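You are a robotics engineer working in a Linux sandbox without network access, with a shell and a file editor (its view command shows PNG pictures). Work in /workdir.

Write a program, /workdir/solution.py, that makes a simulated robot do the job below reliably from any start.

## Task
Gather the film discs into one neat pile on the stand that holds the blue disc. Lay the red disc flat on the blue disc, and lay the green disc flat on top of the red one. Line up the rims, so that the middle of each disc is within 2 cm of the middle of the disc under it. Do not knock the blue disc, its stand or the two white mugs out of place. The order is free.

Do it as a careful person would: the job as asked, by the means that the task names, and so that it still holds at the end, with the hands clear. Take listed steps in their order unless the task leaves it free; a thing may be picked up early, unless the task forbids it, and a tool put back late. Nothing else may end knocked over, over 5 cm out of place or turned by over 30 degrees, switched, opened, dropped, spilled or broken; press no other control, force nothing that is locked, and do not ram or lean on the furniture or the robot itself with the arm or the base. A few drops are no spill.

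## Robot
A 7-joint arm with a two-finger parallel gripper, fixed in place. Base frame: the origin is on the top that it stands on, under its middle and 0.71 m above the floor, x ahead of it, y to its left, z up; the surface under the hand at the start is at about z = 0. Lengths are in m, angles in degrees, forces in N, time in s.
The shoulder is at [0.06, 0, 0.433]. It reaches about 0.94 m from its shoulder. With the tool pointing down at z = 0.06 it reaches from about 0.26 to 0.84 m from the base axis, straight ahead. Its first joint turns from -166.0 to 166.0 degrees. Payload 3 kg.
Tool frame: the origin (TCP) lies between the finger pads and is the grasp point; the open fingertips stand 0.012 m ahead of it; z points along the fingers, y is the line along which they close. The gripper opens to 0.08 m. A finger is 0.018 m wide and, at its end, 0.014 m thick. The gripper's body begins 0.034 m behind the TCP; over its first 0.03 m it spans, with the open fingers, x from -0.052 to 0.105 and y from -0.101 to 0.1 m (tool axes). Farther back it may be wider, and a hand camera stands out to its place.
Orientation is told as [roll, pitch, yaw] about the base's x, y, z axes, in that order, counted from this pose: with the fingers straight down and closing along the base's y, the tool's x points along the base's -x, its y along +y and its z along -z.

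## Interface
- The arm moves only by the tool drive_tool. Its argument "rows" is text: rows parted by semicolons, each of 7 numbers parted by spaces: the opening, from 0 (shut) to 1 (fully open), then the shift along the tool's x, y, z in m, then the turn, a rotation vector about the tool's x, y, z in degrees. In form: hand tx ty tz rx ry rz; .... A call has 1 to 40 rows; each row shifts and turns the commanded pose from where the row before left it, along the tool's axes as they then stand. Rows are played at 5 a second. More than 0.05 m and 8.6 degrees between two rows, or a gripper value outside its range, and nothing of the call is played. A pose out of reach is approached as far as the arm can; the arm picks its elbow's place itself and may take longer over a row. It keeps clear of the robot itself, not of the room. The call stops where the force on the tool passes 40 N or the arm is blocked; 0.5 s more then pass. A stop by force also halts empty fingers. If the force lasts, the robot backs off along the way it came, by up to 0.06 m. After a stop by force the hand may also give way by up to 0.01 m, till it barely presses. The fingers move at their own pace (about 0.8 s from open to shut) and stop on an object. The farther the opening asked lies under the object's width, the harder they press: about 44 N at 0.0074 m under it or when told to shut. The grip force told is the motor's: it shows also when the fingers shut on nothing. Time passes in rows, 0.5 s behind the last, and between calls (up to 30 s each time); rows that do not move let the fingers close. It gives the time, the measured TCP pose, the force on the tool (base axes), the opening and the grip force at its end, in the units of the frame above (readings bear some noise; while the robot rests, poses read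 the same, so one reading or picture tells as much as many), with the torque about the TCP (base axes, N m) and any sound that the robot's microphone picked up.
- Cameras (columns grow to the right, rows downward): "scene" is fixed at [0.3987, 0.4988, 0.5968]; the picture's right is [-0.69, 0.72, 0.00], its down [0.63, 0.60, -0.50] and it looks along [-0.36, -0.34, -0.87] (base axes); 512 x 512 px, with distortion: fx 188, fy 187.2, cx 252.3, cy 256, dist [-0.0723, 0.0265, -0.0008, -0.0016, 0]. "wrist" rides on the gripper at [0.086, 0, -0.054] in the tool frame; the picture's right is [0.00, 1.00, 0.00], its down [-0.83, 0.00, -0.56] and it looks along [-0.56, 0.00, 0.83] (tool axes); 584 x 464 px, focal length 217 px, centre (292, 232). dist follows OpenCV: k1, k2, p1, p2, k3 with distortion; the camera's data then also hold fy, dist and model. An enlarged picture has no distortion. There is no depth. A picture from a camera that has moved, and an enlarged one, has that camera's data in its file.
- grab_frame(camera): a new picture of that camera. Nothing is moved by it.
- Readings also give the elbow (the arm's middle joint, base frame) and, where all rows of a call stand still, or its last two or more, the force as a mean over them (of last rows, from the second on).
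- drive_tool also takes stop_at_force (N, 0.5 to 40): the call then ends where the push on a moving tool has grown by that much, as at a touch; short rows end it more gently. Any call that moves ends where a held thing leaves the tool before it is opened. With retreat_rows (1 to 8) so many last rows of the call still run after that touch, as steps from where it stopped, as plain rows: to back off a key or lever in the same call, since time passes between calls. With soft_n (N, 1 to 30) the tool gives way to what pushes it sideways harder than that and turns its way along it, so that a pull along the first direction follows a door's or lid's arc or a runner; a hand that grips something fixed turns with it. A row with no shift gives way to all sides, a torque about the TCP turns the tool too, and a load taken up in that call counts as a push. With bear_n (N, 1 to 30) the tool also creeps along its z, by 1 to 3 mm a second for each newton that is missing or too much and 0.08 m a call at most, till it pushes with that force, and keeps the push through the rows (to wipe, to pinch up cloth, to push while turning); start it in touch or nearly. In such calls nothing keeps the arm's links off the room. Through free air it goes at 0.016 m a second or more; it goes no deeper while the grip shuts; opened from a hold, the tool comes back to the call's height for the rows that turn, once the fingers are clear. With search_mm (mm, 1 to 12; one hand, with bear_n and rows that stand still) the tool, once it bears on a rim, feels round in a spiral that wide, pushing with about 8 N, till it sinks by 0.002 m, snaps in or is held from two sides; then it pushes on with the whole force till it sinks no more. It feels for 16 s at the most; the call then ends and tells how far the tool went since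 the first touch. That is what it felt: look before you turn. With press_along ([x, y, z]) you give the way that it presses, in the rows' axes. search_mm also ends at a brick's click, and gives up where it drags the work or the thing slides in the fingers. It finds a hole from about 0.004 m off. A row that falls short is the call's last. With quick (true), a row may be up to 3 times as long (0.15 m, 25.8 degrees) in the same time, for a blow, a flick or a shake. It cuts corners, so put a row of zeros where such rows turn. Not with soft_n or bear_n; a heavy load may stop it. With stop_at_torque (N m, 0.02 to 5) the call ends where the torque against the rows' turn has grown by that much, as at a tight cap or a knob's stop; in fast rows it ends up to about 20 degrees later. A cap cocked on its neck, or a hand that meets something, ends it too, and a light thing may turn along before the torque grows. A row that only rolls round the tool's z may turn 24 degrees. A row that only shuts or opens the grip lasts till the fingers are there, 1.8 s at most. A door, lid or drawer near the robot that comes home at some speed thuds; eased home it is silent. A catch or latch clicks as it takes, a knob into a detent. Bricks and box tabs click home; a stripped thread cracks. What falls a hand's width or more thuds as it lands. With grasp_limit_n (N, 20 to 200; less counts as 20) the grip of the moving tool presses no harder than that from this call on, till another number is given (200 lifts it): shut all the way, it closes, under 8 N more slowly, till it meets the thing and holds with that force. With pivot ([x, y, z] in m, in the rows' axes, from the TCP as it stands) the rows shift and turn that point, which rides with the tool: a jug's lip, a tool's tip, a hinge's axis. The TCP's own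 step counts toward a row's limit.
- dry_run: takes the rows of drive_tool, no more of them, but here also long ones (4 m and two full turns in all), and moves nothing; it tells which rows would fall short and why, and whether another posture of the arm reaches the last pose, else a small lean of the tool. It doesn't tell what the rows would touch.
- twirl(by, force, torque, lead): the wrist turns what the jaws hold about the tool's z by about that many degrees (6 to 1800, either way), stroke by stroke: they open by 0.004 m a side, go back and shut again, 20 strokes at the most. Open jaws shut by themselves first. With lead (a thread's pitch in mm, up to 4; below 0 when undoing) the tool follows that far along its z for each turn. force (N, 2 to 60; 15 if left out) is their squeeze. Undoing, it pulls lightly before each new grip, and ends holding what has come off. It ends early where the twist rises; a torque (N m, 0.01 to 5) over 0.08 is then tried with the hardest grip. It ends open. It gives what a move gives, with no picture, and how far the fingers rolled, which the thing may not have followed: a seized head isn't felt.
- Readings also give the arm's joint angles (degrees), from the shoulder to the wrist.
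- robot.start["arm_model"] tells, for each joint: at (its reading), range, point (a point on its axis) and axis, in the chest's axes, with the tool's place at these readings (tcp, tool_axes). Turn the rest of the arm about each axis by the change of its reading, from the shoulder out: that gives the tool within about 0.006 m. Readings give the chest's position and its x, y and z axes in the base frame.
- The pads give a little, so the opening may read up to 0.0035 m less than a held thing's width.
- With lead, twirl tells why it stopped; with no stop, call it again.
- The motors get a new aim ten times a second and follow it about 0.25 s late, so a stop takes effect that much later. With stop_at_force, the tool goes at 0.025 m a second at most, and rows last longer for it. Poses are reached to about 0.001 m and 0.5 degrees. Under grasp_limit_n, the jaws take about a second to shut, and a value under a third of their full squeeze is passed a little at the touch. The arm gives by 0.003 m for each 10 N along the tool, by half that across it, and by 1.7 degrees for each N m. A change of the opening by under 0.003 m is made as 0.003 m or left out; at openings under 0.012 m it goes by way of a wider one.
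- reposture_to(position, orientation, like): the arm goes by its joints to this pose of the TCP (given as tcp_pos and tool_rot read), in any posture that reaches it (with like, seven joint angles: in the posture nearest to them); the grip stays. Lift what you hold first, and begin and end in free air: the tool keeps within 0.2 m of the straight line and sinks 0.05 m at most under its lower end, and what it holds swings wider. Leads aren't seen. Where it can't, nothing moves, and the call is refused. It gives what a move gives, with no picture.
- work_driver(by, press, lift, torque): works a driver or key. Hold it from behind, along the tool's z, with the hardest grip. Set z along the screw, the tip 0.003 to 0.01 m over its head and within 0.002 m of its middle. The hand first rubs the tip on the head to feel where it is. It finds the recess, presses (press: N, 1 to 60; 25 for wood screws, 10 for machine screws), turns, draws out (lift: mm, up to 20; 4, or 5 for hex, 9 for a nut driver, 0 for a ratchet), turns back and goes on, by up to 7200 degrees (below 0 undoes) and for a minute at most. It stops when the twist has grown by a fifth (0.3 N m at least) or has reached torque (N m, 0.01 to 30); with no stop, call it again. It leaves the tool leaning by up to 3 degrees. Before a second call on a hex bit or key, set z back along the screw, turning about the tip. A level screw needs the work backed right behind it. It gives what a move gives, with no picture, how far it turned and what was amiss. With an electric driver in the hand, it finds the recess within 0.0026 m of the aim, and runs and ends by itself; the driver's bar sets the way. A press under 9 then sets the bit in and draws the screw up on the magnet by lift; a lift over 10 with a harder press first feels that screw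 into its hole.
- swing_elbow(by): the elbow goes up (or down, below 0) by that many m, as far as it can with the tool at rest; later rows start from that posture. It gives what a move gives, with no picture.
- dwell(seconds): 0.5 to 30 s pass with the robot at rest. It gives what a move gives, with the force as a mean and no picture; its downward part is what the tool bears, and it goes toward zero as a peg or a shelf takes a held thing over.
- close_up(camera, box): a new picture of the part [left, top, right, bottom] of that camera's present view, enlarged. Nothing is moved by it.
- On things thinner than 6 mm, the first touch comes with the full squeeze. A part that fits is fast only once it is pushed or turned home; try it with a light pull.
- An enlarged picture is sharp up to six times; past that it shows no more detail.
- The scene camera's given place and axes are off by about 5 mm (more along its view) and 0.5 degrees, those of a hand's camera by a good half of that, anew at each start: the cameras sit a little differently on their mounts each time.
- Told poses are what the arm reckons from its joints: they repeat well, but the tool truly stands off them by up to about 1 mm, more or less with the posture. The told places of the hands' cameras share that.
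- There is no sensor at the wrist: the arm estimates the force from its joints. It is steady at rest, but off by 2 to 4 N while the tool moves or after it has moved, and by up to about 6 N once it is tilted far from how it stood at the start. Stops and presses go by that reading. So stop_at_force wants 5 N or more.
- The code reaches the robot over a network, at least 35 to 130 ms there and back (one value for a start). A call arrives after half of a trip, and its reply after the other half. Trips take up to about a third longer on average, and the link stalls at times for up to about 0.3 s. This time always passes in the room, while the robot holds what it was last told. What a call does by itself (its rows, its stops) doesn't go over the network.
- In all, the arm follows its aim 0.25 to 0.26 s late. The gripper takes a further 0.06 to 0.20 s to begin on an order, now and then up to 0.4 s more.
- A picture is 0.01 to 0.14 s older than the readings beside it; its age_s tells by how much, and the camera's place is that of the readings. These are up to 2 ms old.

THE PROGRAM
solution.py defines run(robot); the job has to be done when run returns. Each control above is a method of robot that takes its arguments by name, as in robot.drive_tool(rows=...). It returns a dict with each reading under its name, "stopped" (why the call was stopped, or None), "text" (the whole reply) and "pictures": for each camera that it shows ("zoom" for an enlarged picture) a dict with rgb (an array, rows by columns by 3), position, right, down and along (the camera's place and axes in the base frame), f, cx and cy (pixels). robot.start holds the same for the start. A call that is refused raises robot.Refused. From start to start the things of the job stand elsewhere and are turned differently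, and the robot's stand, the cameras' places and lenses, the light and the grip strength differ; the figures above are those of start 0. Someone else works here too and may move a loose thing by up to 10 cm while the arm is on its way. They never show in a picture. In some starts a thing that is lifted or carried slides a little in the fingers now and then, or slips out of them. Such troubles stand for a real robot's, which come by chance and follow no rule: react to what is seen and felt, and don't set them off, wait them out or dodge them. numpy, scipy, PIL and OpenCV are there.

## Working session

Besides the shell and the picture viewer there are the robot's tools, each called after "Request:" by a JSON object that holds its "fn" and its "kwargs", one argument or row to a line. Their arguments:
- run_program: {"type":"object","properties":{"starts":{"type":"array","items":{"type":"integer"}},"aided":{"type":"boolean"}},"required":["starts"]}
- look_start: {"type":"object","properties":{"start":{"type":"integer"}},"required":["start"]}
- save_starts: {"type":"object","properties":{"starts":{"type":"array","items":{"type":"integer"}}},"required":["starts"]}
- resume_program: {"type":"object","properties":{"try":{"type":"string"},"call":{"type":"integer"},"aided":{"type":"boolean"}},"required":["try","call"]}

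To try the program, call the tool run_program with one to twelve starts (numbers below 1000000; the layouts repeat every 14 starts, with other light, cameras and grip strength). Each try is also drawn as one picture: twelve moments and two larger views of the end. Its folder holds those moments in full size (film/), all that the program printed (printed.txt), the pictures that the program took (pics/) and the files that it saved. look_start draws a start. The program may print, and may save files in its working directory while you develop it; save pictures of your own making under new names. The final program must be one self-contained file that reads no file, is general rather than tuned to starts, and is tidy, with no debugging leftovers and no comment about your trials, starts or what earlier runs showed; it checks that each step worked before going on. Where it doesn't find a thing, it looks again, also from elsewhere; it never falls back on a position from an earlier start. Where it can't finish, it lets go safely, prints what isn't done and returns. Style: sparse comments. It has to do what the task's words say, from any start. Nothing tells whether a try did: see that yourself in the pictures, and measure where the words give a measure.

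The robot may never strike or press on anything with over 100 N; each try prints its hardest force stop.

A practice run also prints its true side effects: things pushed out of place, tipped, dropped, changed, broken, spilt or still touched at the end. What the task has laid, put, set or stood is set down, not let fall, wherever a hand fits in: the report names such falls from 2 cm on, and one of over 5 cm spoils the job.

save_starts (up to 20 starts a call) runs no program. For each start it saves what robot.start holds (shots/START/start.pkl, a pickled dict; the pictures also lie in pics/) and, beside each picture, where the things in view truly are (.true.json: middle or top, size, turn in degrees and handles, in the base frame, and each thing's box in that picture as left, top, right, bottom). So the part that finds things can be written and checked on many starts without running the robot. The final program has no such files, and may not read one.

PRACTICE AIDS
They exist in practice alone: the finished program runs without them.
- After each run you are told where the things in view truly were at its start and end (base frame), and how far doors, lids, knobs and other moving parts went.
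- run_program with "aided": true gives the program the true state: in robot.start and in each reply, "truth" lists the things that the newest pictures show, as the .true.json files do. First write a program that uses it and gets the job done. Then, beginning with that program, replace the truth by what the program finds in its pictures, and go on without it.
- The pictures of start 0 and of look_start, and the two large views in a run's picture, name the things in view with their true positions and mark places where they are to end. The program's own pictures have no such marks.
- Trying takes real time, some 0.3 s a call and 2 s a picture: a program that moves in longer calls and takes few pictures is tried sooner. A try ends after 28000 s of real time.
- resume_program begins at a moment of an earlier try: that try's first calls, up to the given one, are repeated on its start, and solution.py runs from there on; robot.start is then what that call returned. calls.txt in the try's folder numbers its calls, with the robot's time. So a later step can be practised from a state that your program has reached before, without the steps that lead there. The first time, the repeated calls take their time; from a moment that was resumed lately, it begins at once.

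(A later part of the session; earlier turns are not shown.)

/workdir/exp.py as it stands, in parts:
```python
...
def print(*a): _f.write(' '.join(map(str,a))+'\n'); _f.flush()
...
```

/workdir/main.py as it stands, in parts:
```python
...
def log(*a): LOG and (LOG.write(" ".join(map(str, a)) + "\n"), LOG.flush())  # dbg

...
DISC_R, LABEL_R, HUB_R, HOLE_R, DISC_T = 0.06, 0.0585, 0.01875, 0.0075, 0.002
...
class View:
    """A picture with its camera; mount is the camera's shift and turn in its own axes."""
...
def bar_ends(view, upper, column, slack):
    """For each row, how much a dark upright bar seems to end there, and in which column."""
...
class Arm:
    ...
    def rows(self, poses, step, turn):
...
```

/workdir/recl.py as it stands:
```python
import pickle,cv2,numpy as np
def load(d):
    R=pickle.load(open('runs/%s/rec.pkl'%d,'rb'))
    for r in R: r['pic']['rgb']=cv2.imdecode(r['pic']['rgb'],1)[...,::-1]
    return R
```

View /workdir/m.png

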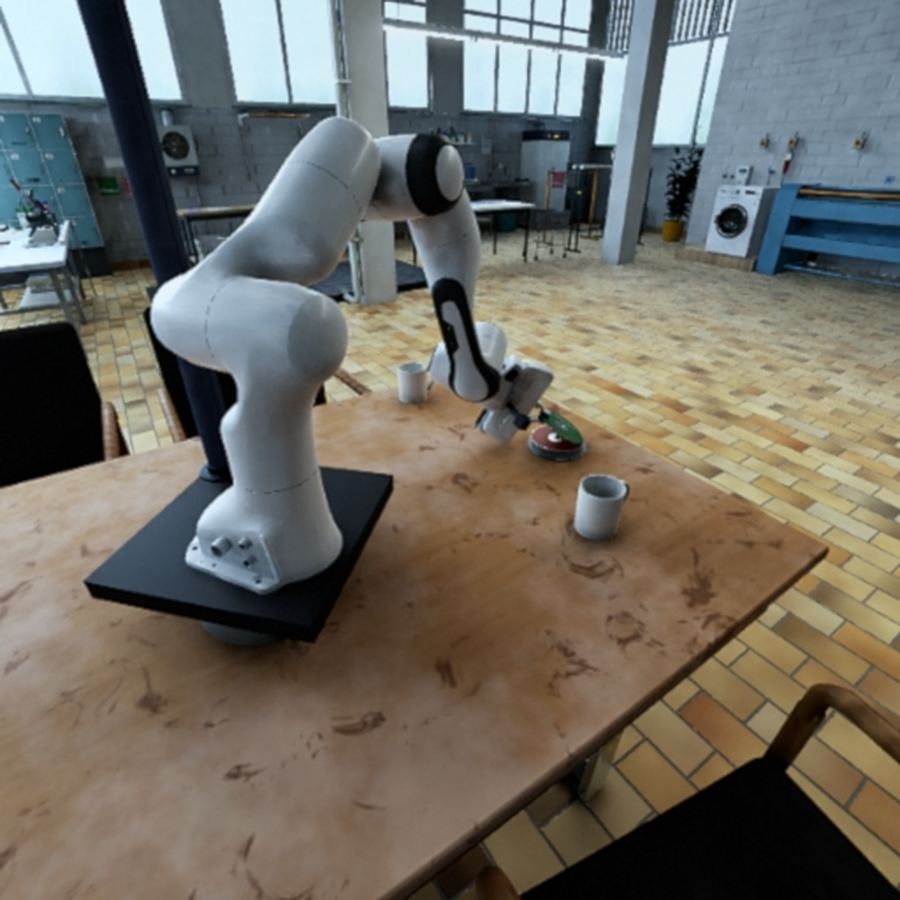

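```bash
cd /workdir && cat > t_far0.py <<'E'
import recl, glob, pickle, numpy as np, main
from main import *
D=[]
for d in sorted(glob.glob('runs/*/rec.pkl')):
    name=d.split('/')[1]
    try: R=pickle.load(open(d,'rb'))
    except Exception as e: continue
    for i,r in enumerate(R):
        if r.get('kind')=='far':
            n=R[i+1] if i+1<len(R) and R[i+1].get('kind')=='near' else None
            D.append(dict(name=name,i=i,far=r,near=n))
print(len(D), sum(bool(d['far'].get('truth')) for d in D))
pickle.dump(D,open('far.pkl','wb'))
import collections; print(collections.Counter(d['name'][:3] for d in D))
E
python t_far0.py
```

```text
176 121
Counter({'033': 55, '013': 37, '015': 30, '030': 26, '029': 16, '012': 12})
```

```bash
cd /workdir && cat runs/033_start68/pics/034_zoom.json runs/033_start68/pics/037_zoom.json runs/033_start68/pics/038_zoom.json | tr -d ' \n'; echo; ls runs | cut -c1-3 | uniq -c | tr '\n' ' '; du -sh runs
```

```text
{"position":[0.4303,0.4576,0.1303],"right":[-0.4832,-0.0553,-0.8737],"down":[-0.5774,0.7704,0.2706],"along":[0.6581,0.6352,-0.4042],"f":421.5,"cx":118.4,"cy":234.9,"age_s":0.043}{"position":[0.4304,0.4575,0.1304],"right":[-0.4834,-0.0555,-0.8736],"down":[-0.5774,0.7704,0.2706],"along":[0.6579,0.6352,-0.4045],"f":1048.5,"cx":304.1,"cy":608.5,"age_s":0.031}{"position":[0.4304,0.4575,0.1305],"right":[-0.4835,-0.0556,-0.8736],"down":[-0.5774,0.7704,0.2706],"along":[0.6579,0.6352,-0.4045],"f":1048.5,"cx":289.6,"cy":-352.0,"age_s":0.041}
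      1 002       1 003       1 004       1 005       1 006       1 007       6 008      12 009      10 010       6 011       3 012      12 013       2 014       8 015      12 016       1 017       1 018       1 019       1 020       1 021       1 022       1 023       1 024       1 025       1 026       1 027       1 028      12 029       8 030       1 031       6 032      12 033       1 034 3.5G	runs
```

```bash
cd /workdir && cat > t_far0.py <<'E'
import glob, json, pickle, numpy as np, cv2, main
from main import *
D=[]
for j in sorted(glob.glob('runs/*/pics/*_zoom.json')):
    m=json.load(open(j))
    if abs(m['f']-1048.5)<30 and 560<m['cy']<660 and 260<m['cx']<340:
        D.append(dict(name=j.split('/')[1]+'/'+j.split('/')[-1][:3], pic=dict(m,rgb=cv2.imread(j[:-4]+'png')[...,::-1])))
print(len(D))
import collections; print(collections.Counter(d['name'][:3] for d in D))
for d in D:
    v=View(d['pic'],np.zeros(6))
    s,c=bar_ends(v,True,292,26); r=s.argmax()
    d.update(row=r,col=c[r],score=s[r])
pickle.dump(D,open('far.pkl','wb'))
print(sorted((int(d['row'])) for d in D))
print(sorted(round(float(d['score']),2) for d in D)[:40])
E
python t_far0.py
```

```text
191
Counter({'033': 45, '013': 37, '016': 33, '015': 24, '030': 22, '010': 20, '029': 10})
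[110, 191, 191, 196, 196, 196, 196, 198, 199, 200, 208, 209, 210, 211, 212, 213, 213, 213, 214, 215, 216, 217, 217, 217, 217, 217, 217, 218, 219, 219, 220, 220, 220, 221, 221, 222, 222, 223, 223, 223, 223, 223, 223, 223, 223, 223, 224, 224, 224, 224, 224, 225, 225, 225, 225, 225, 225, 225, 225, 225, 225, 226, 226, 226, 226, 226, 227, 227, 227, 227, 228, 228, 228, 228, 228, 228, 229, 229, 229, 229, 229, 229, 229, 229, 229, 229, 229, 229, 229, 230, 230, 230, 230, 230, 230, 230, 231, 231, 231, 231, 232, 232, 232, 233, 234, 234, 234, 234, 234, 235, 235, 235, 235, 235, 235, 236, 237, 237, 237, 238, 238, 238, 238, 238, 239, 239, 239, 240, 240, 240, 240, 240, 240, 240, 241, 241, 241, 241, 241, 241, 241, 241, 241, 241, 241, 241, 241, 242, 242, 242, 242, 243, 243, 243, 243, 243, 244, 244, 244, 244, 244, 245, 245, 245, 246, 246, 247, 247, 247, 248, 248, 251, 252, 252, 253, 254, 254, 254, 256, 258, 260, 260, 262, 267, 327, 389, 389, 395, 419, 422, 428]
[0.03, 0.04, 0.1, 0.1, 0.12, 0.12, 0.12, 0.12, 0.14, 0.16, 0.17, 0.2, 0.2, 0.21, 0.21, 0.22, 0.22, 0.23, 0.24, 0.24, 0.24, 0.25, 0.25, 0.25, 0.25, 0.26, 0.26, 0.26, 0.26, 0.26, 0.27, 0.27, 0.27, 0.27, 0.28, 0.29, 0.29, 0.29, 0.29, 0.29]
```

```bash
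cd /workdir && cat > t_far1.py <<'E'
import pickle, numpy as np, cv2
from PIL import Image
D=pickle.load(open('far.pkl','rb'))
sel=[d for d in D if d['row']<195 or d['row']>275 or d['score']<0.2]
tiles=[]
for d in sel:
    im=np.ascontiguousarray(d['pic']['rgb'][:, 245:355]).copy()
    cv2.line(im,(0,int(d['row'])),(20,int(d['row'])),(255,0,0),2)
    cv2.putText(im,d['name'].replace('_start','/')[:10],(2,12),0,0.4,(255,255,0),1)
    cv2.putText(im,'%d %.2f'%(d['row'],d['score']),(2,26),0,0.4,(255,255,0),1)
    tiles.append(im)
Image.fromarray(np.hstack(tiles)).save('m.png'); print(len(sel))
E
python t_far1.py
```

```text
18
```

View /workdir/m.png

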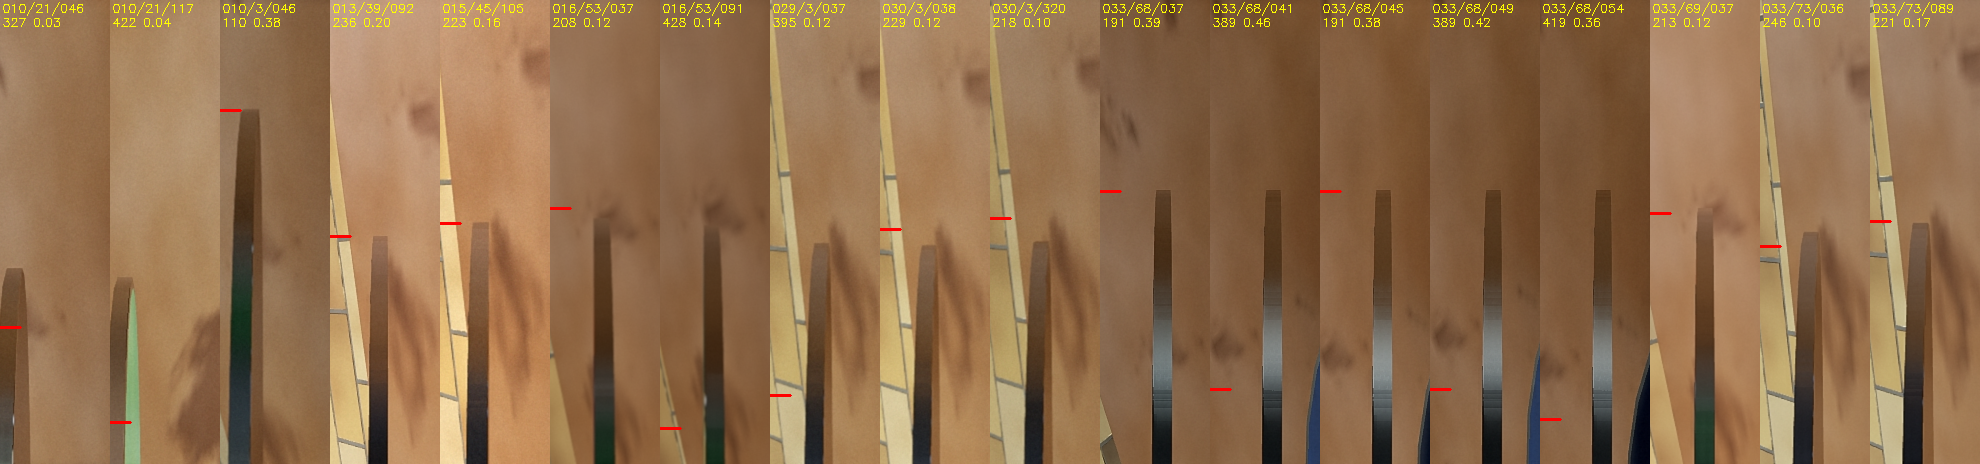

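```bash
cd /workdir && cat > t_far2.py <<'E'
import pickle, numpy as np, cv2, itertools
from main import *
D=pickle.load(open('far.pkl','rb'))
LAB={'010_start21/046':268,'010_start21/117':277,'016_start53/037':218,'016_start53/091':226,'029_start3/037':243,'030_start3/038':245,'030_start3/320':241,'033_start69/037':208,'033_start73/036':232,'033_start73/089':223}
for d in D:
    d['true']=191 if d['name'].startswith('033_start68') and d['row']>380 else LAB.get(d['name'],d['row'])
    d['v']=View(dict(d['pic'],rgb=d['pic']['rgb'][:,200:384]),np.zeros(6))
def ends(view, upper, column, slack, k=2, w=0.5, go=0.5, mix=0.3, sig=0.8, tol=3, ln=9):
    image = np.log(cv2.GaussianBlur(view.rgb, (0, 0), sig) + 8)[:: 1 if upper else -1]
    half = int(round(DISC_T / 2 * view.f / 0.123))
    def sharp(axis):
        a,b=(np.roll(image, n, axis) - np.roll(image, -n, axis) for n in (k,3*k))
        return (1+w)*a-w*b
    down = cv2.blur(sharp(0).mean(-1), (2 * half - 7, 1))
    right = cv2.blur(sharp(1), (1, ln))
    grow=lambda x: cv2.dilate(x, np.ones((1,tol)))
    g=right.mean(-1)
    left_side, right_side = np.roll(grow(g), half, 1), np.roll(grow(-g), -half, 1)
    sides = np.roll(np.minimum(left_side, right_side), -ln // 2 - 2, 0)
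    both = np.roll((left_side+right_side)/2, -ln // 2 - 2, 0)
    anyedge=grow(np.abs(right).max(-1))
    goes_on = np.roll(np.minimum(np.roll(anyedge,half,1),np.roll(anyedge,-half,1)), ln // 2 + 4, 0)
    score = np.minimum(down, sides) + mix * np.minimum(down, 2 * both) - go * goes_on
    score[:16] = score[-16:] = -1
    first = int(column) - slack
    score = score[:: 1 if upper else -1, first:first + 2 * slack + 1]
    return score.max(1), first + score.argmax(1)
def ev(f,verbose=False,**kw):
    M=[];T=[];E=[];F=[]
    for d in D:
        s,c=f(d['v'],True,92 if 'start21' not in d['name'] else 70,26,**kw)
        near=np.abs(np.arange(len(s))-d['true'])
        t,o=s[near<=4].max(),s[near>8].max()
        M.append(t-o);T.append(t);F.append(o);E.append(s.argmax()-d['true'])
        if verbose and t-o<0.12: print(d['name'],d['true'],s.argmax(),'%.2f %.2f'%(t,o))
    M=np.sort(M);E=np.array(E)
    print(kw,'wrong',(np.abs(E)>4).sum(),'bias %.1f'%np.median(E),'margins',*['%.2f'%m for m in M[[0,1,2,4,8,16]]],'| true',*['%.2f'%m for m in np.sort(T)[[0,2,8]]],'| false',*['%.2f'%m for m in np.sort(F)[[-1,-3,-9]]])
if __name__=='__main__':
    ev(bar_ends)
    for kw in [{},dict(w=0),dict(w=0.25),dict(k=1),dict(k=3),dict(go=0.25),dict(go=1),dict(mix=0),dict(mix=0.6),dict(mix=1),dict(tol=1),dict(tol=5),dict(ln=15),dict(sig=1.2)]: ev(ends,**kw)
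    ev(ends,True)
E
python t_far2.py
```

```text
{} wrong 10 bias 0.0 margins -0.11 -0.07 -0.07 -0.03 -0.01 0.07 | true 0.07 0.08 0.17 | false 0.46 0.38 0.22
{} wrong 7 bias -1.0 margins -0.28 -0.15 -0.05 -0.02 0.02 0.10 | true 0.03 0.06 0.16 | false 0.41 0.24 0.19
{'w': 0} wrong 5 bias -1.0 margins -0.07 -0.04 -0.00 0.00 0.06 0.11 | true 0.05 0.07 0.17 | false 0.29 0.19 0.13
{'w': 0.25} wrong 7 bias -1.0 margins -0.12 -0.08 -0.06 -0.04 0.02 0.11 | true 0.04 0.06 0.17 | false 0.27 0.23 0.18
{'k': 1} wrong 4 bias -1.0 margins -0.08 -0.01 -0.01 0.00 0.05 0.07 | true 0.01 0.02 0.09 | false 0.19 0.13 0.08
{'k': 3} wrong 10 bias 0.0 margins -0.32 -0.21 -0.08 -0.06 -0.00 0.12 | true 0.03 0.09 0.19 | false 0.54 0.29 0.24
{'go': 0.25} wrong 11 bias -1.0 margins -0.34 -0.23 -0.11 -0.10 -0.05 0.04 | true 0.04 0.07 0.17 | false 0.48 0.33 0.26
{'go': 1} wrong 4 bias -1.0 margins -0.15 -0.09 -0.01 0.02 0.06 0.13 | true 0.03 0.05 0.15 | false 0.27 0.16 0.13
{'mix': 0} wrong 6 bias -1.0 margins -0.18 -0.12 -0.01 -0.01 0.04 0.10 | true 0.02 0.03 0.11 | false 0.28 0.15 0.10
{'mix': 0.6} wrong 9 bias -1.0 margins -0.41 -0.19 -0.10 -0.07 -0.02 0.07 | true 0.05 0.08 0.21 | false 0.58 0.35 0.29
{'mix': 1} wrong 12 bias -1.0 margins -0.59 -0.23 -0.20 -0.12 -0.04 0.05 | true 0.07 0.11 0.28 | false 0.80 0.52 0.43
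{'tol': 1} wrong 11 bias 0.0 margins -0.21 -0.14 -0.13 -0.07 -0.01 0.06 | true 0.03 0.06 0.13 | false 0.35 0.27 0.19
{'tol': 5} wrong 6 bias -1.0 margins -0.37 -0.16 -0.08 -0.01 0.02 0.08 | true 0.03 0.06 0.16 | false 0.51 0.24 0.21
{'ln': 15} wrong 10 bias -1.0 margins -0.27 -0.16 -0.05 -0.02 -0.00 0.09 | true 0.04 0.06 0.16 | false 0.41 0.26 0.20
{'sig': 1.2} wrong 6 bias -1.0 margins -0.22 -0.17 -0.03 -0.01 0.03 0.09 | true 0.02 0.05 0.13 | false 0.34 0.20 0.15
013_start30/036 224 223 0.18 0.16
013_start39/038 225 224 0.27 0.24
013_start39/092 236 380 0.20 0.21
013_start41/092 245 245 0.22 0.13
013_start42/092 223 403 0.13 0.41
015_start45/105 223 222 0.24 0.18
015_start50/038 237 237 0.29 0.23
016_start53/037 218 388 0.03 0.04
016_start53/091 226 389 0.04 0.06
016_start60/091 220 219 0.21 0.09
029_start3/037 243 320 0.16 0.20
030_start3/038 245 324 0.15 0.19
030_start3/320 241 241 0.19 0.18
033_start68/041 191 189 0.30 0.24
033_start68/049 191 190 0.30 0.22
033_start69/037 208 204 0.06 0.02
033_start73/036 232 331 0.09 0.24
033_start73/089 223 222 0.28 0.18
033_start74/037 254 253 0.15 0.05
{} wrong 7 bias -1.0 margins -0.28 -0.15 -0.05 -0.02 0.02 0.10 | true 0.03 0.06 0.16 | false 0.41 0.24 0.19
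```

```bash
cd /workdir && cat > t_far3.py <<'E'
from t_far2 import *
def ends(view, upper, column, slack, k=2, w=0.0, cap=0.2, tau=0.6, gain=0.1, sig=0.8, tol=5, ln=5, topcap=0.4):
    image = np.log(cv2.GaussianBlur(view.rgb, (0, 0), sig) + 8)[:: 1 if upper else -1]
    half = int(round(DISC_T / 2 * view.f / 0.123))
    def sharp(axis):
        a,b=(np.roll(image, n, axis) - np.roll(image, -n, axis) for n in (k,3*k))
        return (1+w)*a-w*b
    down = cv2.blur(sharp(0).mean(-1), (2 * half - 7, 1))
    edge = np.minimum(cv2.dilate(np.abs(cv2.blur(sharp(1), (1, ln))).max(-1), np.ones((1,tol))), cap)
    sides = (np.roll(edge, half, 1) + np.roll(edge, -half, 1)) / 2 - tau * cap
    score = gain * np.cumsum(sides[::-1], 0)[::-1] + np.minimum(down, topcap)
    score[:16] = score[-16:] = -1
    first = int(column) - slack
    score = score[:: 1 if upper else -1, first:first + 2 * slack + 1]
    return score.max(1), first + score.argmax(1)
if __name__=='__main__':
    for kw in [{},dict(w=0.3),dict(k=1,cap=0.12),dict(cap=0.12),dict(cap=0.3,tau=0.5),dict(tau=0.5),dict(tau=0.7),dict(gain=0.05),dict(gain=0.2),dict(gain=0.4),dict(tol=3),dict(tol=7),dict(ln=9)]: ev(ends,**kw)
    ev(ends,True)
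E
python t_far3.py
```

```text
{} wrong 10 bias -1.0 margins -0.48 -0.28 -0.16 -0.09 -0.05 0.13 | true 0.48 1.12 1.66 | false 2.50 2.14 2.09
{'w': 0.3} wrong 3 bias -1.0 margins -0.06 0.02 0.03 0.13 0.17 0.18 | true 1.29 1.47 1.74 | false 2.59 2.14 2.09
{'k': 1, 'cap': 0.12} wrong 10 bias -1.0 margins -0.24 -0.16 -0.12 -0.06 -0.02 0.07 | true 0.20 0.64 0.95 | false 1.36 1.29 1.25
{'cap': 0.12} wrong 4 bias -1.0 margins -0.16 -0.09 -0.03 0.00 0.08 0.15 | true 0.53 0.80 1.18 | false 1.58 1.30 1.27
{'cap': 0.3, 'tau': 0.5} wrong 10 bias -1.0 margins -0.70 -0.41 -0.28 -0.17 -0.00 0.10 | true 0.59 2.00 2.69 | false 4.47 3.99 3.89
{'tau': 0.5} wrong 10 bias -1.0 margins -0.34 -0.12 -0.11 -0.08 -0.00 0.15 | true 0.91 1.51 2.14 | false 3.15 2.71 2.62
{'tau': 0.7} wrong 12 bias -1.0 margins -0.63 -0.45 -0.24 -0.16 -0.06 0.11 | true 0.05 0.73 1.22 | false 1.85 1.59 1.58
{'gain': 0.05} wrong 8 bias -1.0 margins -0.18 -0.06 -0.04 -0.01 0.03 0.14 | true 0.31 0.61 0.94 | false 1.28 1.08 1.07
{'gain': 0.2} wrong 12 bias -1.0 margins -1.08 -0.85 -0.41 -0.30 -0.10 0.10 | true 0.82 2.07 3.16 | false 4.94 4.28 4.15
{'gain': 0.4} wrong 14 bias -1.0 margins -2.20 -2.02 -0.87 -0.69 -0.30 0.10 | true 1.33 3.98 6.14 | false 9.81 8.55 8.30
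{'tol': 3} wrong 14 bias -1.0 margins -0.38 -0.36 -0.31 -0.23 -0.14 0.03 | true 0.05 0.85 1.33 | false 2.15 2.14 2.09
{'tol': 7} wrong 5 bias -1.0 margins -0.19 -0.06 -0.06 0.02 0.10 0.18 | true 1.05 1.38 1.86 | false 2.59 2.15 2.09
{'ln': 9} wrong 10 bias -1.0 margins -0.49 -0.30 -0.17 -0.10 -0.05 0.13 | true 0.48 1.11 1.65 | false 2.50 2.16 2.09
010_start21/046 268 297 1.12 1.19
010_start21/117 277 300 1.15 1.24
010_start3/046 110 137 2.37 2.50
010_start8/046 258 338 0.56 0.83
010_start8/117 248 320 0.48 0.96
013_start29/037 196 237 1.66 1.82
013_start29/041 196 196 1.60 1.59
016_start53/037 218 213 1.97 1.94
016_start53/091 226 205 1.93 1.99
016_start60/037 226 225 1.97 1.88
016_start62/037 231 255 1.69 1.74
016_start62/042 230 230 1.83 1.72
016_start62/091 217 237 1.78 1.87
016_start62/096 217 217 1.91 1.82
033_start69/037 208 212 2.02 1.98
{} wrong 10 bias -1.0 margins -0.48 -0.28 -0.16 -0.09 -0.05 0.13 | true 0.48 1.12 1.66 | false 2.50 2.14 2.09
```

```bash
cd /workdir && cat > t_far4.py <<'E'
from t_far3 import *
for kw in [dict(w=0.3,tol=7),dict(w=0.5),dict(w=0.5,tol=7),dict(w=0.3,cap=0.15),dict(w=0.3,cap=0.15,tol=7),dict(w=0.3,gain=0.06),dict(w=0.3,gain=0.06,tol=7),dict(w=0.3,tau=0.65,tol=7,gain=0.07),dict(w=0.3,tau=0.7,tol=7,gain=0.07),dict(w=0.3,tol=7,gain=0.07,sig=1.1)]: ev(ends,**kw)
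ev(ends,True,w=0.3,tol=7,gain=0.07)
E
python t_far4.py
```

```text
{'w': 0.3, 'tol': 7} wrong 2 bias -1.0 margins -0.04 0.03 0.04 0.16 0.18 0.20 | true 1.38 1.62 1.81 | false 2.65 2.15 2.09
{'w': 0.5} wrong 3 bias -1.0 margins -0.04 0.03 0.03 0.17 0.18 0.20 | true 1.39 1.72 1.83 | false 2.73 2.14 2.08
{'w': 0.5, 'tol': 7} wrong 1 bias -1.0 margins 0.04 0.05 0.08 0.17 0.18 0.20 | true 1.57 1.79 1.85 | false 2.76 2.15 2.09
{'w': 0.3, 'cap': 0.15} wrong 3 bias -1.0 margins -0.03 -0.03 0.05 0.16 0.17 0.19 | true 1.06 1.34 1.43 | false 2.02 1.62 1.57
{'w': 0.3, 'cap': 0.15, 'tol': 7} wrong 2 bias -1.0 margins -0.03 0.04 0.06 0.16 0.17 0.19 | true 1.18 1.36 1.46 | false 2.06 1.62 1.57
{'w': 0.3, 'gain': 0.06} wrong 3 bias -1.0 margins -0.04 0.00 0.03 0.15 0.15 0.17 | true 0.80 0.97 1.12 | false 1.56 1.29 1.26
{'w': 0.3, 'gain': 0.06, 'tol': 7} wrong 2 bias -1.0 margins -0.01 0.00 0.04 0.15 0.15 0.18 | true 0.87 1.06 1.16 | false 1.60 1.29 1.26
{'w': 0.3, 'tau': 0.65, 'tol': 7, 'gain': 0.07} wrong 2 bias -1.0 margins -0.02 0.03 0.03 0.15 0.15 0.17 | true 0.87 1.05 1.18 | false 1.62 1.32 1.29
{'w': 0.3, 'tau': 0.7, 'tol': 7, 'gain': 0.07} wrong 3 bias -1.0 margins -0.03 0.01 0.02 0.14 0.15 0.17 | true 0.74 0.92 1.03 | false 1.38 1.13 1.11
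{'w': 0.3, 'tol': 7, 'gain': 0.07, 'sig': 1.1} wrong 2 bias -1.0 margins 0.00 0.02 0.03 0.12 0.14 0.17 | true 0.98 1.14 1.30 | false 1.82 1.50 1.47
010_start21/117 277 286 1.00 1.01
016_start53/037 218 213 1.38 1.34
016_start53/091 226 227 1.36 1.35
033_start69/037 208 204 1.43 1.39
{'w': 0.3, 'tol': 7, 'gain': 0.07} wrong 2 bias -1.0 margins -0.01 0.01 0.04 0.16 0.16 0.18 | true 1.00 1.19 1.33 | false 1.86 1.50 1.47
```

```bash
cd /workdir && cat > t_near0.py <<'E'
import glob, json, pickle, numpy as np, cv2, main
from main import *
from PIL import Image
D=[]
for j in sorted(glob.glob('runs/*/pics/*_zoom.json')):
    m=json.load(open(j))
    if abs(m['f']-1048.5)<30 and -400<m['cy']<-300 and 240<m['cx']<340:
        D.append(dict(name=j.split('/')[1]+'/'+j.split('/')[-1][:3], pic=dict(m,rgb=cv2.imread(j[:-4]+'png')[...,::-1])))
print(len(D))
for d in D:
    v=View(d['pic'],np.zeros(6))
    s,c=bar_ends(v,False,292,10)
    ends=232+np.flatnonzero(s[232:362]>0.25)
    r=ends[0]+s[ends[0]:ends[0]+8].argmax() if len(ends) else 242
    d.update(row=r,col=c[r],score=s[r])
pickle.dump(D,open('near.pkl','wb'))
print(sorted((int(d['row'])) for d in D)[::4])
D.sort(key=lambda d:d['score'])
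sel=D[:30]+D[40::15]
tiles=[]
for d in sel:
    im=np.ascontiguousarray(d['pic']['rgb'][170:420, 245:340]).copy()
    cv2.line(im,(0,int(d['row'])-170),(20,int(d['row'])-170),(255,0,0),2)
    cv2.putText(im,d['name'].replace('_start','/')[:10],(2,12),0,0.4,(255,255,0),1)
    cv2.putText(im,'%d %.2f'%(d['row'],d['score']),(2,26),0,0.4,(255,255,0),1)
    tiles.append(im)
tiles=tiles[:40]+[0*tiles[0]]*(40-len(tiles))
Image.fromarray(np.vstack([np.hstack(tiles[:20]),np.hstack(tiles[20:])])).save('m.png'); print(len(sel))
E
python t_near0.py
```

```text
240
[232, 240, 242, 242, 242, 242, 242, 242, 242, 242, 242, 243, 249, 255, 260, 265, 266, 269, 269, 271, 272, 272, 273, 274, 274, 275, 278, 278, 279, 279, 279, 280, 282, 282, 283, 283, 283, 284, 286, 287, 287, 288, 289, 290, 291, 291, 291, 292, 292, 293, 293, 295, 296, 296, 296, 297, 298, 300, 301, 304]
44
```

View /workdir/m.png

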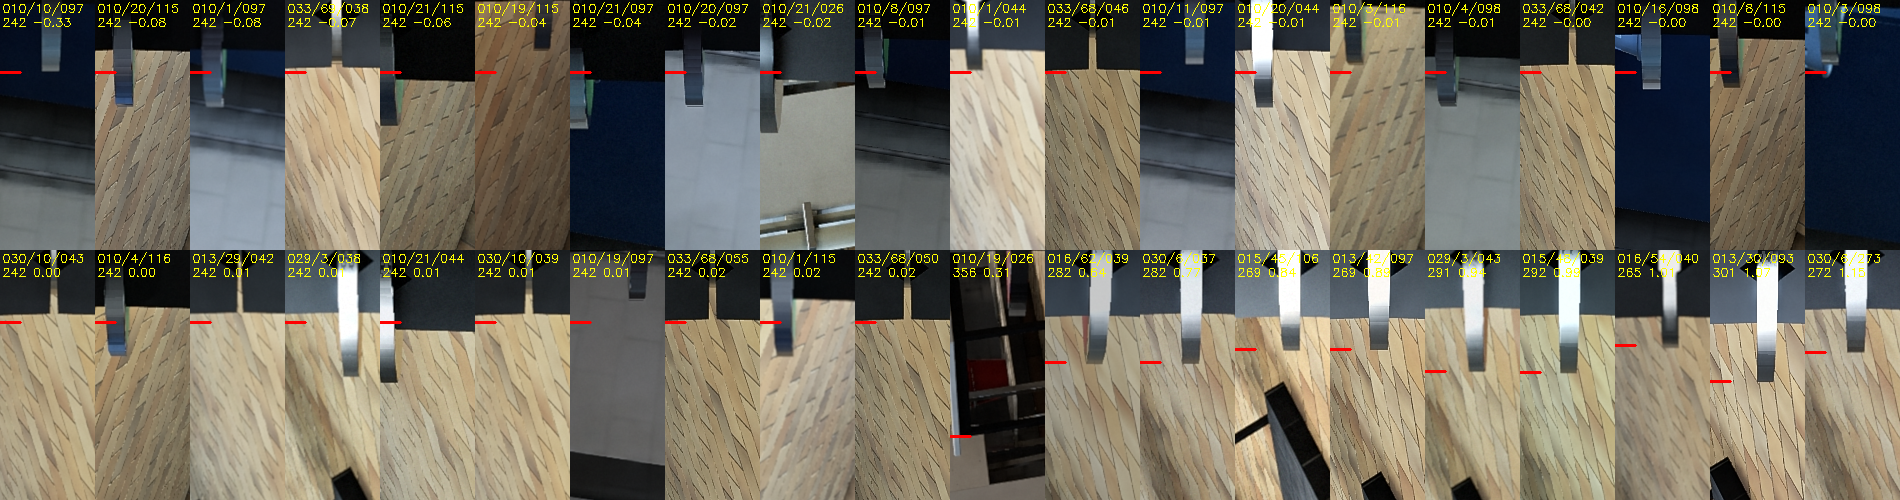

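```bash
cd /workdir && cat > t_far5.py <<'E'
import pickle, numpy as np, cv2
from main import *
import t_far2
D=t_far2.D
N=pickle.load(open('near.pkl','rb'))
def bar_top(view, column, slack, w=0.5, cap=0.2, tau=0.6, gain=0.1, tol=7, ln=5, sig=0.8, rel=0):
    image = np.log(cv2.GaussianBlur(view.rgb, (0, 0), sig) + 8)
    half = int(round(DISC_T / 2 * view.f / 0.123))
    def sharp(axis):
        a,b=(np.roll(image, n, axis) - np.roll(image, -n, axis) for n in (2,6))
        return (1+w)*a-w*b
    down = cv2.blur(sharp(0).mean(-1), (2 * half - 7, 1))
    edge = np.abs(cv2.blur(sharp(1), (1, ln))).max(-1)
    edge = cv2.dilate(edge, np.ones((1,tol)))
    if rel:
        edge = np.maximum(edge - rel*np.minimum(np.roll(edge,half+2,1),np.roll(edge,-half-2,1)),0)
    edge = np.minimum(edge, cap)
    sides = (np.roll(edge, half, 1) + np.roll(edge, -half, 1)) / 2 - tau * cap
    score = gain * np.cumsum(sides[::-1], 0)[::-1] + np.minimum(down, 0.4)
    score[:16] = score[-16:] = -1
    first = int(column) - slack
    score = score[:, first:first + 2 * slack + 1]
    return score.max(1), first + score.argmax(1)
# composite: darken a bar shape onto floor texture taken from the left part of the same pictures
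rng=np.random.default_rng(0)
C=[]
for d in D:
    if not d['name'].startswith(('033','016','013')): continue
    rgb=d['pic']['rgb'].astype(np.float32)
    bg=rgb[:, :184]
    if cv2.Laplacian(cv2.GaussianBlur(bg[:,60:124].mean(-1),(0,0),1),cv2.CV_32F).std()<1.2: continue
    r=int(rng.integers(150,280)); m=np.zeros(bg.shape[:2],np.float32)
    for y in range(r,464):
        h=7+min((y-r)/40,2.5); m[y,int(round(92-h)):int(round(92+h))+1]=1
    m=cv2.GaussianBlur(m,(0,0),0.6)[...,None]
    bar=cv2.GaussianBlur(bg,(0,0),20)*0.62*np.clip(1-(np.arange(464)-r)/300,0.2,1)[:,None,None]
    C.append(dict(name=d['name'],true=r,v=View(dict(d['pic'],rgb=bg*(1-m)+bar*m),np.zeros(6))))
print(len(C))
f=lambda v,u,c,s,**kw: bar_top(v,c,s,**kw)
if __name__=='__main__':
  for kw in [None,{},dict(ln=15),dict(rel=1),dict(rel=1,ln=11),dict(rel=1,ln=11,tau=0.5),dict(rel=1,ln=11,tau=0.4),dict(rel=0.7,ln=11,tau=0.5),dict(rel=1,ln=11,tau=0.5,tol=5)]:
    for S in (D,C):
        t_far2.D=S
        t_far2.ev(bar_ends) if kw is None else t_far2.ev(f,**kw)
E
python t_far5.py
```

```text
115
{} wrong 10 bias 0.0 margins -0.11 -0.07 -0.07 -0.03 -0.01 0.07 | true 0.07 0.08 0.17 | false 0.46 0.38 0.22
{} wrong 29 bias 0.0 margins -0.67 -0.53 -0.48 -0.42 -0.25 -0.14 | true 0.06 0.11 0.28 | false 1.11 0.57 0.54
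{} wrong 1 bias -1.0 margins 0.04 0.05 0.08 0.17 0.18 0.20 | true 1.57 1.79 1.85 | false 2.76 2.15 2.09
{} wrong 111 bias -183.0 margins -1.62 -1.47 -1.26 -1.20 -1.16 -1.02 | true 1.77 1.81 1.89 | false 3.70 3.65 3.47
{'ln': 15} wrong 2 bias -1.0 margins 0.03 0.04 0.07 0.15 0.16 0.20 | true 1.55 1.75 1.84 | false 2.79 2.18 2.10
{'ln': 15} wrong 91 bias -162.0 margins -1.25 -1.18 -1.02 -0.92 -0.83 -0.70 | true 1.76 1.81 1.90 | false 3.48 3.35 3.25
{'rel': 1} wrong 9 bias -1.0 margins -0.34 -0.23 -0.16 -0.06 0.01 0.08 | true 0.66 0.79 1.15 | false 2.12 2.12 2.07
{'rel': 1} wrong 10 bias 0.0 margins -0.34 -0.33 -0.31 -0.21 0.00 0.08 | true 1.60 1.68 1.78 | false 2.81 2.66 2.53
{'rel': 1, 'ln': 11} wrong 9 bias -1.0 margins -0.33 -0.23 -0.18 -0.08 0.00 0.08 | true 0.64 0.81 1.15 | false 2.14 2.14 2.08
{'rel': 1, 'ln': 11} wrong 9 bias 0.0 margins -0.30 -0.30 -0.29 -0.19 0.04 0.12 | true 1.62 1.69 1.79 | false 2.82 2.64 2.47
{'rel': 1, 'ln': 11, 'tau': 0.5} wrong 5 bias -1.0 margins -0.23 -0.08 -0.07 0.04 0.05 0.13 | true 1.05 1.24 1.61 | false 2.70 2.70 2.60
{'rel': 1, 'ln': 11, 'tau': 0.5} wrong 16 bias 0.0 margins -0.35 -0.33 -0.32 -0.30 -0.06 0.03 | true 2.06 2.10 2.19 | false 3.56 3.37 3.18
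{'rel': 1, 'ln': 11, 'tau': 0.4} wrong 4 bias -1.0 margins -0.12 -0.05 -0.02 0.06 0.08 0.15 | true 1.46 1.67 2.08 | false 3.27 3.27 3.15
{'rel': 1, 'ln': 11, 'tau': 0.4} wrong 39 bias -1.0 margins -0.40 -0.40 -0.40 -0.36 -0.24 -0.15 | true 2.45 2.50 2.59 | false 4.32 4.08 3.92
{'rel': 0.7, 'ln': 11, 'tau': 0.5} wrong 4 bias -1.0 margins -0.18 -0.06 0.05 0.06 0.10 0.17 | true 1.29 1.70 1.95 | false 2.72 2.71 2.61
{'rel': 0.7, 'ln': 11, 'tau': 0.5} wrong 41 bias -1.0 margins -0.49 -0.38 -0.36 -0.34 -0.23 -0.15 | true 2.13 2.14 2.25 | false 3.66 3.57 3.36
{'rel': 1, 'ln': 11, 'tau': 0.5, 'tol': 5} wrong 9 bias -1.0 margins -0.21 -0.19 -0.08 -0.03 0.02 0.11 | true 0.99 1.06 1.57 | false 2.71 2.71 2.61
{'rel': 1, 'ln': 11, 'tau': 0.5, 'tol': 5} wrong 14 bias 0.0 margins -0.35 -0.35 -0.34 -0.21 -0.06 0.06 | true 2.07 2.10 2.23 | false 3.60 3.30 3.20
```

```bash
cd /workdir && cat > t_far6.py <<'E'
from t_far5 import *
def bar_top(view, u, column, slack, w=0.5, cap=0.25, gain=1.5, tol=5, ln=7, sig=0.8, rel=0.7, n=30, topcap=0.35, up=1.0, pol=1):
    image = np.log(cv2.GaussianBlur(view.rgb, (0, 0), sig) + 8)
    half = int(round(DISC_T / 2 * view.f / 0.123))
    def sharp(axis):
        a,b=(np.roll(image, n, axis) - np.roll(image, -n, axis) for n in (2,6))
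        return (1+w)*a-w*b
    down = cv2.blur(sharp(0).mean(-1), (2 * half - 7, 1))
    g=cv2.blur(sharp(1), (1, ln))
    grow=lambda e: cv2.dilate(e, np.ones((1,tol)))
    edge = grow(np.abs(g).max(-1))
    floor=rel*np.minimum(np.roll(edge,half+2,1),np.roll(edge,-half-2,1))
    def both(l,r): return cv2.blur(np.roll(np.clip(l-floor,0,cap), half, 1) + np.roll(np.clip(r-floor,0,cap), -half, 1),(1,n))/2
    anyb=both(edge,edge)
    dark=both(grow(g.max(-1)),grow((-g).max(-1))) if pol else anyb
    score = gain * (np.roll(dark,-n//2,0)-up*np.roll(anyb,n//2,0)) + np.minimum(down, topcap)
    score[:24] = score[-24:] = -1
    first = int(column) - slack
    score = score[:, first:first + 2 * slack + 1]
    return score.max(1), first + score.argmax(1)
def ev(**kw):
    out=[]
    for S in (D,C):
        M=[];E=[];T=[]
        for d in S:
            s,c=bar_top(d['v'],True,92 if 'start21' not in d['name'] else 70,26,**kw)
            near=np.abs(np.arange(len(s))-d['true'])
            M.append(s[near<=8].max()-s[near>16].max());E.append(s.argmax()-d['true']);T.append(s.max())
        M=np.sort(M)
        out.append('wrong %d/%d m %s t %.2f'%((np.abs(E)>4).sum(),(np.abs(E)>12).sum(),' '.join('%.2f'%m for m in M[[0,2,4,8]]),min(T)))
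    print(kw,*out,sep=' | ')
if __name__=='__main__':
  for kw in [{},dict(pol=0),dict(rel=0),dict(rel=1),dict(n=60),dict(n=16),dict(gain=3),dict(gain=0.8),dict(up=0.5),dict(up=1.5),dict(tol=7),dict(tol=3),dict(topcap=0.2),dict(cap=0.15,gain=2.5),dict(cap=0.4,gain=1)]: ev(**kw)
E
python t_far6.py
```

```text
115
{} | wrong 6/5 m -0.13 -0.05 -0.02 0.06 t 0.29 | wrong 21/15 m -0.26 -0.20 -0.14 -0.07 t 0.34
{'pol': 0} | wrong 10/9 m -0.13 -0.10 -0.08 -0.00 t 0.29 | wrong 23/20 m -0.26 -0.20 -0.15 -0.08 t 0.34
{'rel': 0} | wrong 4/2 m -0.02 0.05 0.06 0.09 t 0.27 | wrong 21/18 m -0.26 -0.23 -0.19 -0.11 t 0.31
{'rel': 1} | wrong 5/4 m -0.16 -0.11 0.01 0.05 t 0.30 | wrong 24/18 m -0.28 -0.23 -0.13 -0.05 t 0.34
{'n': 60} | wrong 8/6 m -0.08 -0.03 -0.03 0.06 t 0.36 | wrong 15/11 m -0.24 -0.20 -0.12 -0.03 t 0.40
{'n': 16} | wrong 6/5 m -0.17 -0.10 -0.01 0.06 t 0.21 | wrong 17/12 m -0.27 -0.20 -0.18 -0.05 t 0.38
{'gain': 3} | wrong 4/3 m -0.14 -0.04 0.05 0.17 t 0.52 | wrong 30/25 m -0.37 -0.29 -0.25 -0.15 t 0.46
{'gain': 0.8} | wrong 13/11 m -0.13 -0.09 -0.08 -0.02 t 0.18 | wrong 20/15 m -0.24 -0.18 -0.10 -0.06 t 0.29
{'up': 0.5} | wrong 11/10 m -0.20 -0.14 -0.13 -0.02 t 0.33 | wrong 16/12 m -0.22 -0.18 -0.13 -0.06 t 0.46
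{'up': 1.5} | wrong 3/1 m -0.06 0.00 0.02 0.11 t 0.24 | wrong 25/19 m -0.33 -0.26 -0.22 -0.11 t 0.25
{'tol': 7} | wrong 6/5 m -0.15 -0.08 -0.04 0.05 t 0.29 | wrong 21/17 m -0.29 -0.20 -0.16 -0.05 t 0.34
{'tol': 3} | wrong 4/3 m -0.10 -0.04 0.01 0.05 t 0.28 | wrong 22/17 m -0.27 -0.20 -0.14 -0.11 t 0.33
{'topcap': 0.2} | wrong 3/2 m -0.03 0.01 0.06 0.12 t 0.29 | wrong 33/29 m -0.22 -0.18 -0.15 -0.11 t 0.28
{'cap': 0.15, 'gain': 2.5} | wrong 5/3 m -0.08 -0.03 0.01 0.09 t 0.25 | wrong 28/24 m -0.29 -0.21 -0.18 -0.10 t 0.33
{'cap': 0.4, 'gain': 1} | wrong 8/7 m -0.13 -0.08 -0.07 0.03 t 0.31 | wrong 19/14 m -0.27 -0.21 -0.15 -0.04 t 0.36
```

```bash
cd /workdir && cat > t_far7.py <<'E'
from t_far5 import *
import t_far6
def bar_top(view, u, column, slack, w=0.5, k=2.5, tau=0.6, gain=0.02, tol=7, ln=5, sig=0.8, c0=0.2, topcap=2, q=50, rows=200, dark=0):
    image = np.log(cv2.GaussianBlur(view.rgb, (0, 0), sig) + 8)
    half = int(round(DISC_T / 2 * view.f / 0.123))
    def sharp(axis):
        a,b=(np.roll(image, n, axis) - np.roll(image, -n, axis) for n in (2,6))
        return (1+w)*a-w*b
    down = cv2.blur(sharp(0).mean(-1), (2 * half - 7, 1))
    edge = cv2.dilate(np.abs(cv2.blur(sharp(1), (1, ln))).max(-1), np.ones((1,tol)))
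    first = int(column) - slack
    cols=slice(first,first + 2 * slack + 1)
    cap=np.maximum(c0,k*np.percentile(edge[:rows,cols],q))
    edge = np.minimum(edge/cap, 1)
    sides = (np.roll(edge, half, 1) + np.roll(edge, -half, 1)) / 2 - tau
    score = gain * np.cumsum(sides[::-1], 0)[::-1] + np.minimum(down,0.4)
    score[:16] = score[-16:] = -1
    score = score[:, cols]
    return score.max(1), first + score.argmax(1)
t_far6.bar_top=bar_top
for kw in [{},dict(k=2),dict(k=3),dict(ln=11),dict(ln=11,k=3),dict(ln=19,k=3),dict(ln=11,k=2),dict(ln=11,tol=5),dict(ln=11,tol=5,k=3),dict(ln=11,gain=0.01),dict(ln=11,gain=0.04),dict(ln=11,q=75,k=1.8),dict(ln=11,rows=464)]: t_far6.ev(**kw)
E
python t_far7.py
```

```text
115
{} | wrong 1/0 m 0.08 0.10 0.20 0.22 t 1.57 | wrong 14/11 m -0.30 -0.27 -0.25 -0.10 t 1.29
{'k': 2} | wrong 1/0 m 0.08 0.10 0.20 0.22 t 1.57 | wrong 25/22 m -0.81 -0.28 -0.28 -0.15 t 1.57
{'k': 3} | wrong 1/0 m 0.08 0.10 0.20 0.22 t 1.57 | wrong 12/9 m -0.26 -0.25 -0.15 -0.01 t 0.96
{'ln': 11} | wrong 2/0 m 0.08 0.09 0.20 0.22 t 1.56 | wrong 12/9 m -0.30 -0.26 -0.17 -0.03 t 1.59
{'ln': 11, 'k': 3} | wrong 2/0 m 0.08 0.09 0.20 0.22 t 1.56 | wrong 10/7 m -0.27 -0.25 -0.09 0.03 t 1.38
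{'ln': 19, 'k': 3} | wrong 2/0 m 0.07 0.09 0.18 0.21 t 1.55 | wrong 9/6 m -0.27 -0.24 -0.13 0.07 t 1.72
{'ln': 11, 'k': 2} | wrong 2/0 m 0.08 0.09 0.20 0.22 t 1.56 | wrong 22/19 m -0.43 -0.28 -0.22 -0.15 t 1.76
{'ln': 11, 'tol': 5} | wrong 3/0 m 0.08 0.08 0.20 0.23 t 1.43 | wrong 12/9 m -0.30 -0.26 -0.14 -0.03 t 1.71
{'ln': 11, 'tol': 5, 'k': 3} | wrong 3/0 m 0.08 0.08 0.20 0.23 t 1.43 | wrong 11/8 m -0.29 -0.24 -0.12 0.02 t 1.54
{'ln': 11, 'gain': 0.01} | wrong 1/0 m 0.04 0.07 0.15 0.17 t 0.84 | wrong 11/8 m -0.25 -0.22 -0.09 0.03 t 0.94
{'ln': 11, 'gain': 0.04} | wrong 1/0 m 0.12 0.17 0.21 0.26 t 3.01 | wrong 17/14 m -0.73 -0.44 -0.39 -0.13 t 2.88
{'ln': 11, 'q': 75, 'k': 1.8} | wrong 2/0 m 0.08 0.09 0.20 0.22 t 1.56 | wrong 9/6 m -0.28 -0.25 -0.13 0.08 t 1.53
{'ln': 11, 'rows': 464} | wrong 2/0 m 0.08 0.09 0.21 0.22 t 1.56 | wrong 9/6 m -0.25 -0.19 -0.07 0.12 t 1.43
```

```bash
cd /workdir && cat > t_near1.py <<'E'
import pickle, numpy as np, cv2
from main import *
N=[d for d in pickle.load(open('near.pkl','rb')) if not d['name'].startswith('010')]
def bar_end(view, column, slack, rows):
    """The pixel where an upright bar that runs along these rows ends in a dark tip."""
    image = np.log(cv2.GaussianBlur(view.rgb, (0, 0), 0.8) + 8)
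    half = int(round(DISC_T / 2 * view.f / 0.123))
    columns = int(column) + np.arange(-slack, slack + 1)

    def crisp(shift, axis):
        short, long = (np.roll(image, -n, axis) - np.roll(image, n, axis) for n in (2 * shift, 6 * shift))
        return 1.5 * short - 0.5 * long

    tip = cv2.blur(crisp(rows[1] - rows[0], 0).mean(-1), (2 * half - 7, 1))[rows][:, columns]
    edges = cv2.dilate(np.abs(cv2.blur(crisp(1, 1), (1, 11))).max(-1), np.ones((1, 7)))[rows]
    edges = np.minimum(edges / max(0.2, 2.5 * np.median(edges[:, columns])), 1)
    sides = (edges[:, columns - half] + edges[:, columns + half]) / 2
    score = 0.02 * np.cumsum(sides - 0.6, 0) + np.minimum(tip, TC)
    row, at = np.unravel_index(score.argmax(), score.shape)
    return np.array([columns[at], rows[row]]), score.max()
if __name__=='__main__':
  for TC in (0.4,0.6,1):
    out=[]
    for d in N:
        v=View(d['pic'],np.zeros(6))
        (c,r),s=bar_end(v,292,12,np.arange(222,400))
        if d['score']<0.25 or abs(r-d['row'])>4: out.append('%s %d(%.1f)->%d(%.1f)'%(d['name'].replace('_start','/'),d['row'],d['score'],r,s))
    print(TC,len(N),*out,sep='; ')
E
python t_near1.py
```

```text
0.4; 200; 013/29/038 242(0.1)->232(0.5); 013/29/042 242(0.0)->232(0.5); 013/34/038 248(0.3)->278(0.7); 013/34/042 245(0.4)->277(0.7); 029/3/038 242(0.0)->296(0.7); 030/10/039 242(0.0)->234(0.5); 030/10/043 242(0.0)->234(0.5); 033/68/038 242(0.0)->240(0.5); 033/68/042 242(-0.0)->235(0.5); 033/68/046 242(-0.0)->239(0.5); 033/68/050 242(0.0)->240(0.5); 033/68/055 242(0.0)->239(0.5); 033/69/038 242(-0.1)->231(0.4); 033/69/042 242(0.0)->231(0.4)
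0.6; 200; 013/29/038 242(0.1)->232(0.7); 013/29/042 242(0.0)->232(0.6); 013/34/038 248(0.3)->284(0.9); 013/34/042 245(0.4)->277(0.9); 016/54/040 265(1.0)->236(0.6); 016/54/044 265(1.0)->236(0.6); 029/3/038 242(0.0)->296(0.7); 030/0/150 260(0.7)->224(0.6); 030/10/039 242(0.0)->233(0.7); 030/10/043 242(0.0)->233(0.7); 033/68/038 242(0.0)->239(0.7); 033/68/042 242(-0.0)->234(0.7); 033/68/046 242(-0.0)->239(0.7); 033/68/050 242(0.0)->239(0.7); 033/68/055 242(0.0)->239(0.7); 033/69/038 242(-0.1)->230(0.6); 033/69/042 242(0.0)->230(0.6); 033/70/038 249(0.3)->241(0.5); 033/70/042 249(0.3)->241(0.5)
1; 200; 013/29/038 242(0.1)->232(1.0); 013/29/042 242(0.0)->232(1.0); 013/34/038 248(0.3)->286(1.3); 013/34/042 245(0.4)->235(1.0); 013/34/092 252(0.4)->236(1.0); 013/34/096 250(0.4)->236(1.0); 013/34/100 252(0.6)->235(1.0); 015/43/039 255(1.2)->235(1.0); 015/43/043 259(1.1)->240(1.0); 015/48/106 283(0.6)->234(0.8); 015/48/110 282(0.7)->234(0.9); 015/49/045 292(0.8)->239(1.0); 016/52/039 238(0.8)->229(1.0); 016/52/043 243(0.7)->233(0.9); 016/53/038 279(0.9)->235(1.0); 016/54/040 265(1.0)->237(1.0); 016/54/044 265(1.0)->236(1.0); 016/54/093 273(0.8)->232(1.0); 016/54/098 278(0.9)->237(1.0); 016/61/096 270(1.0)->230(1.0); 016/62/092 280(0.8)->235(0.8); 016/62/097 281(0.8)->235(0.9); 016/63/091 279(1.1)->233(1.0); 016/63/095 279(1.1)->233(1.0); 029/11/038 290(0.8)->242(0.9); 029/11/042 289(0.7)->242(1.0); 029/3/038 242(0.0)->296(0.7); 030/0/150 260(0.7)->223(0.9); 030/1/092 264(1.1)->236(1.0); 030/1/096 273(1.1)->245(1.0); 030/10/039 242(0.0)->233(1.0); 030/10/043 242(0.0)->233(1.0); 033/68/038 242(0.0)->240(1.0); 033/68/042 242(-0.0)->235(1.0); 033/68/046 242(-0.0)->240(1.0); 033/68/050 242(0.0)->239(1.0); 033/68/055 242(0.0)->239(1.0); 033/68/230 274(1.0)->234(1.0); 033/68/234 274(1.3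)->235(1.0); 033/69/038 242(-0.1)->237(1.0); 033/69/042 242(0.0)->237(1.0); 033/70/038 249(0.3)->242(0.8); 033/70/042 249(0.3)->242(0.7); 033/71/039 288(1.0)->231(1.0); 033/71/043 288(1.0)->232(1.0)
```

```bash
cd /workdir && python - <<'E'
from PIL import Image
fs=['013_start34/pics/038','013_start34/pics/042','013_start34/pics/092','016_start52/pics/039','033_start70/pics/038','015_start43/pics/039']
W=Image.new('RGB',(6*300,480))
for i,f in enumerate(fs): W.paste(Image.open('runs/'+f+'_zoom.png').crop((242,170,342,330)).resize((300,480)),(i*300,0))
W.save('m.png')
E
grep -A1 -B1 near runs/013_start34/log.txt | cut -c1-150 | head -12; grep -A1 -B1 near runs/033_start70/log.txt | cut -c1-150 | head -6
```

```text
   far [300 225] 0.58
   near [ 3.8 40.6] 0.51
   held [ 0.5  0.4 53.6] ('true', array([ 1. ,  0.7, 53. ]))
   far [295 225] 0.41
   near [-1.5 38.9] 0.56
   held [ 0.1 -0.1 53.9] ('true', array([ 1.1, -0.2, 52.7]))
--
   far [300 225] 0.59
   near [ 0.1 17.7] 0.44
   held [-0.2  0.3 56.4] ('true', array([-0.1,  0.2, 56.3]))
   far [299 220] 0.42
   near [-26.2  40.8] 0.49
   far 289 234 0.25
   near 5 12 0.32
   held [-1.4 -0.7 56.7] known -0.5
   far 292 233 0.43
   near 1 12 0.34
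   held [-1.3 -0.3 56.7] known -1.4
```

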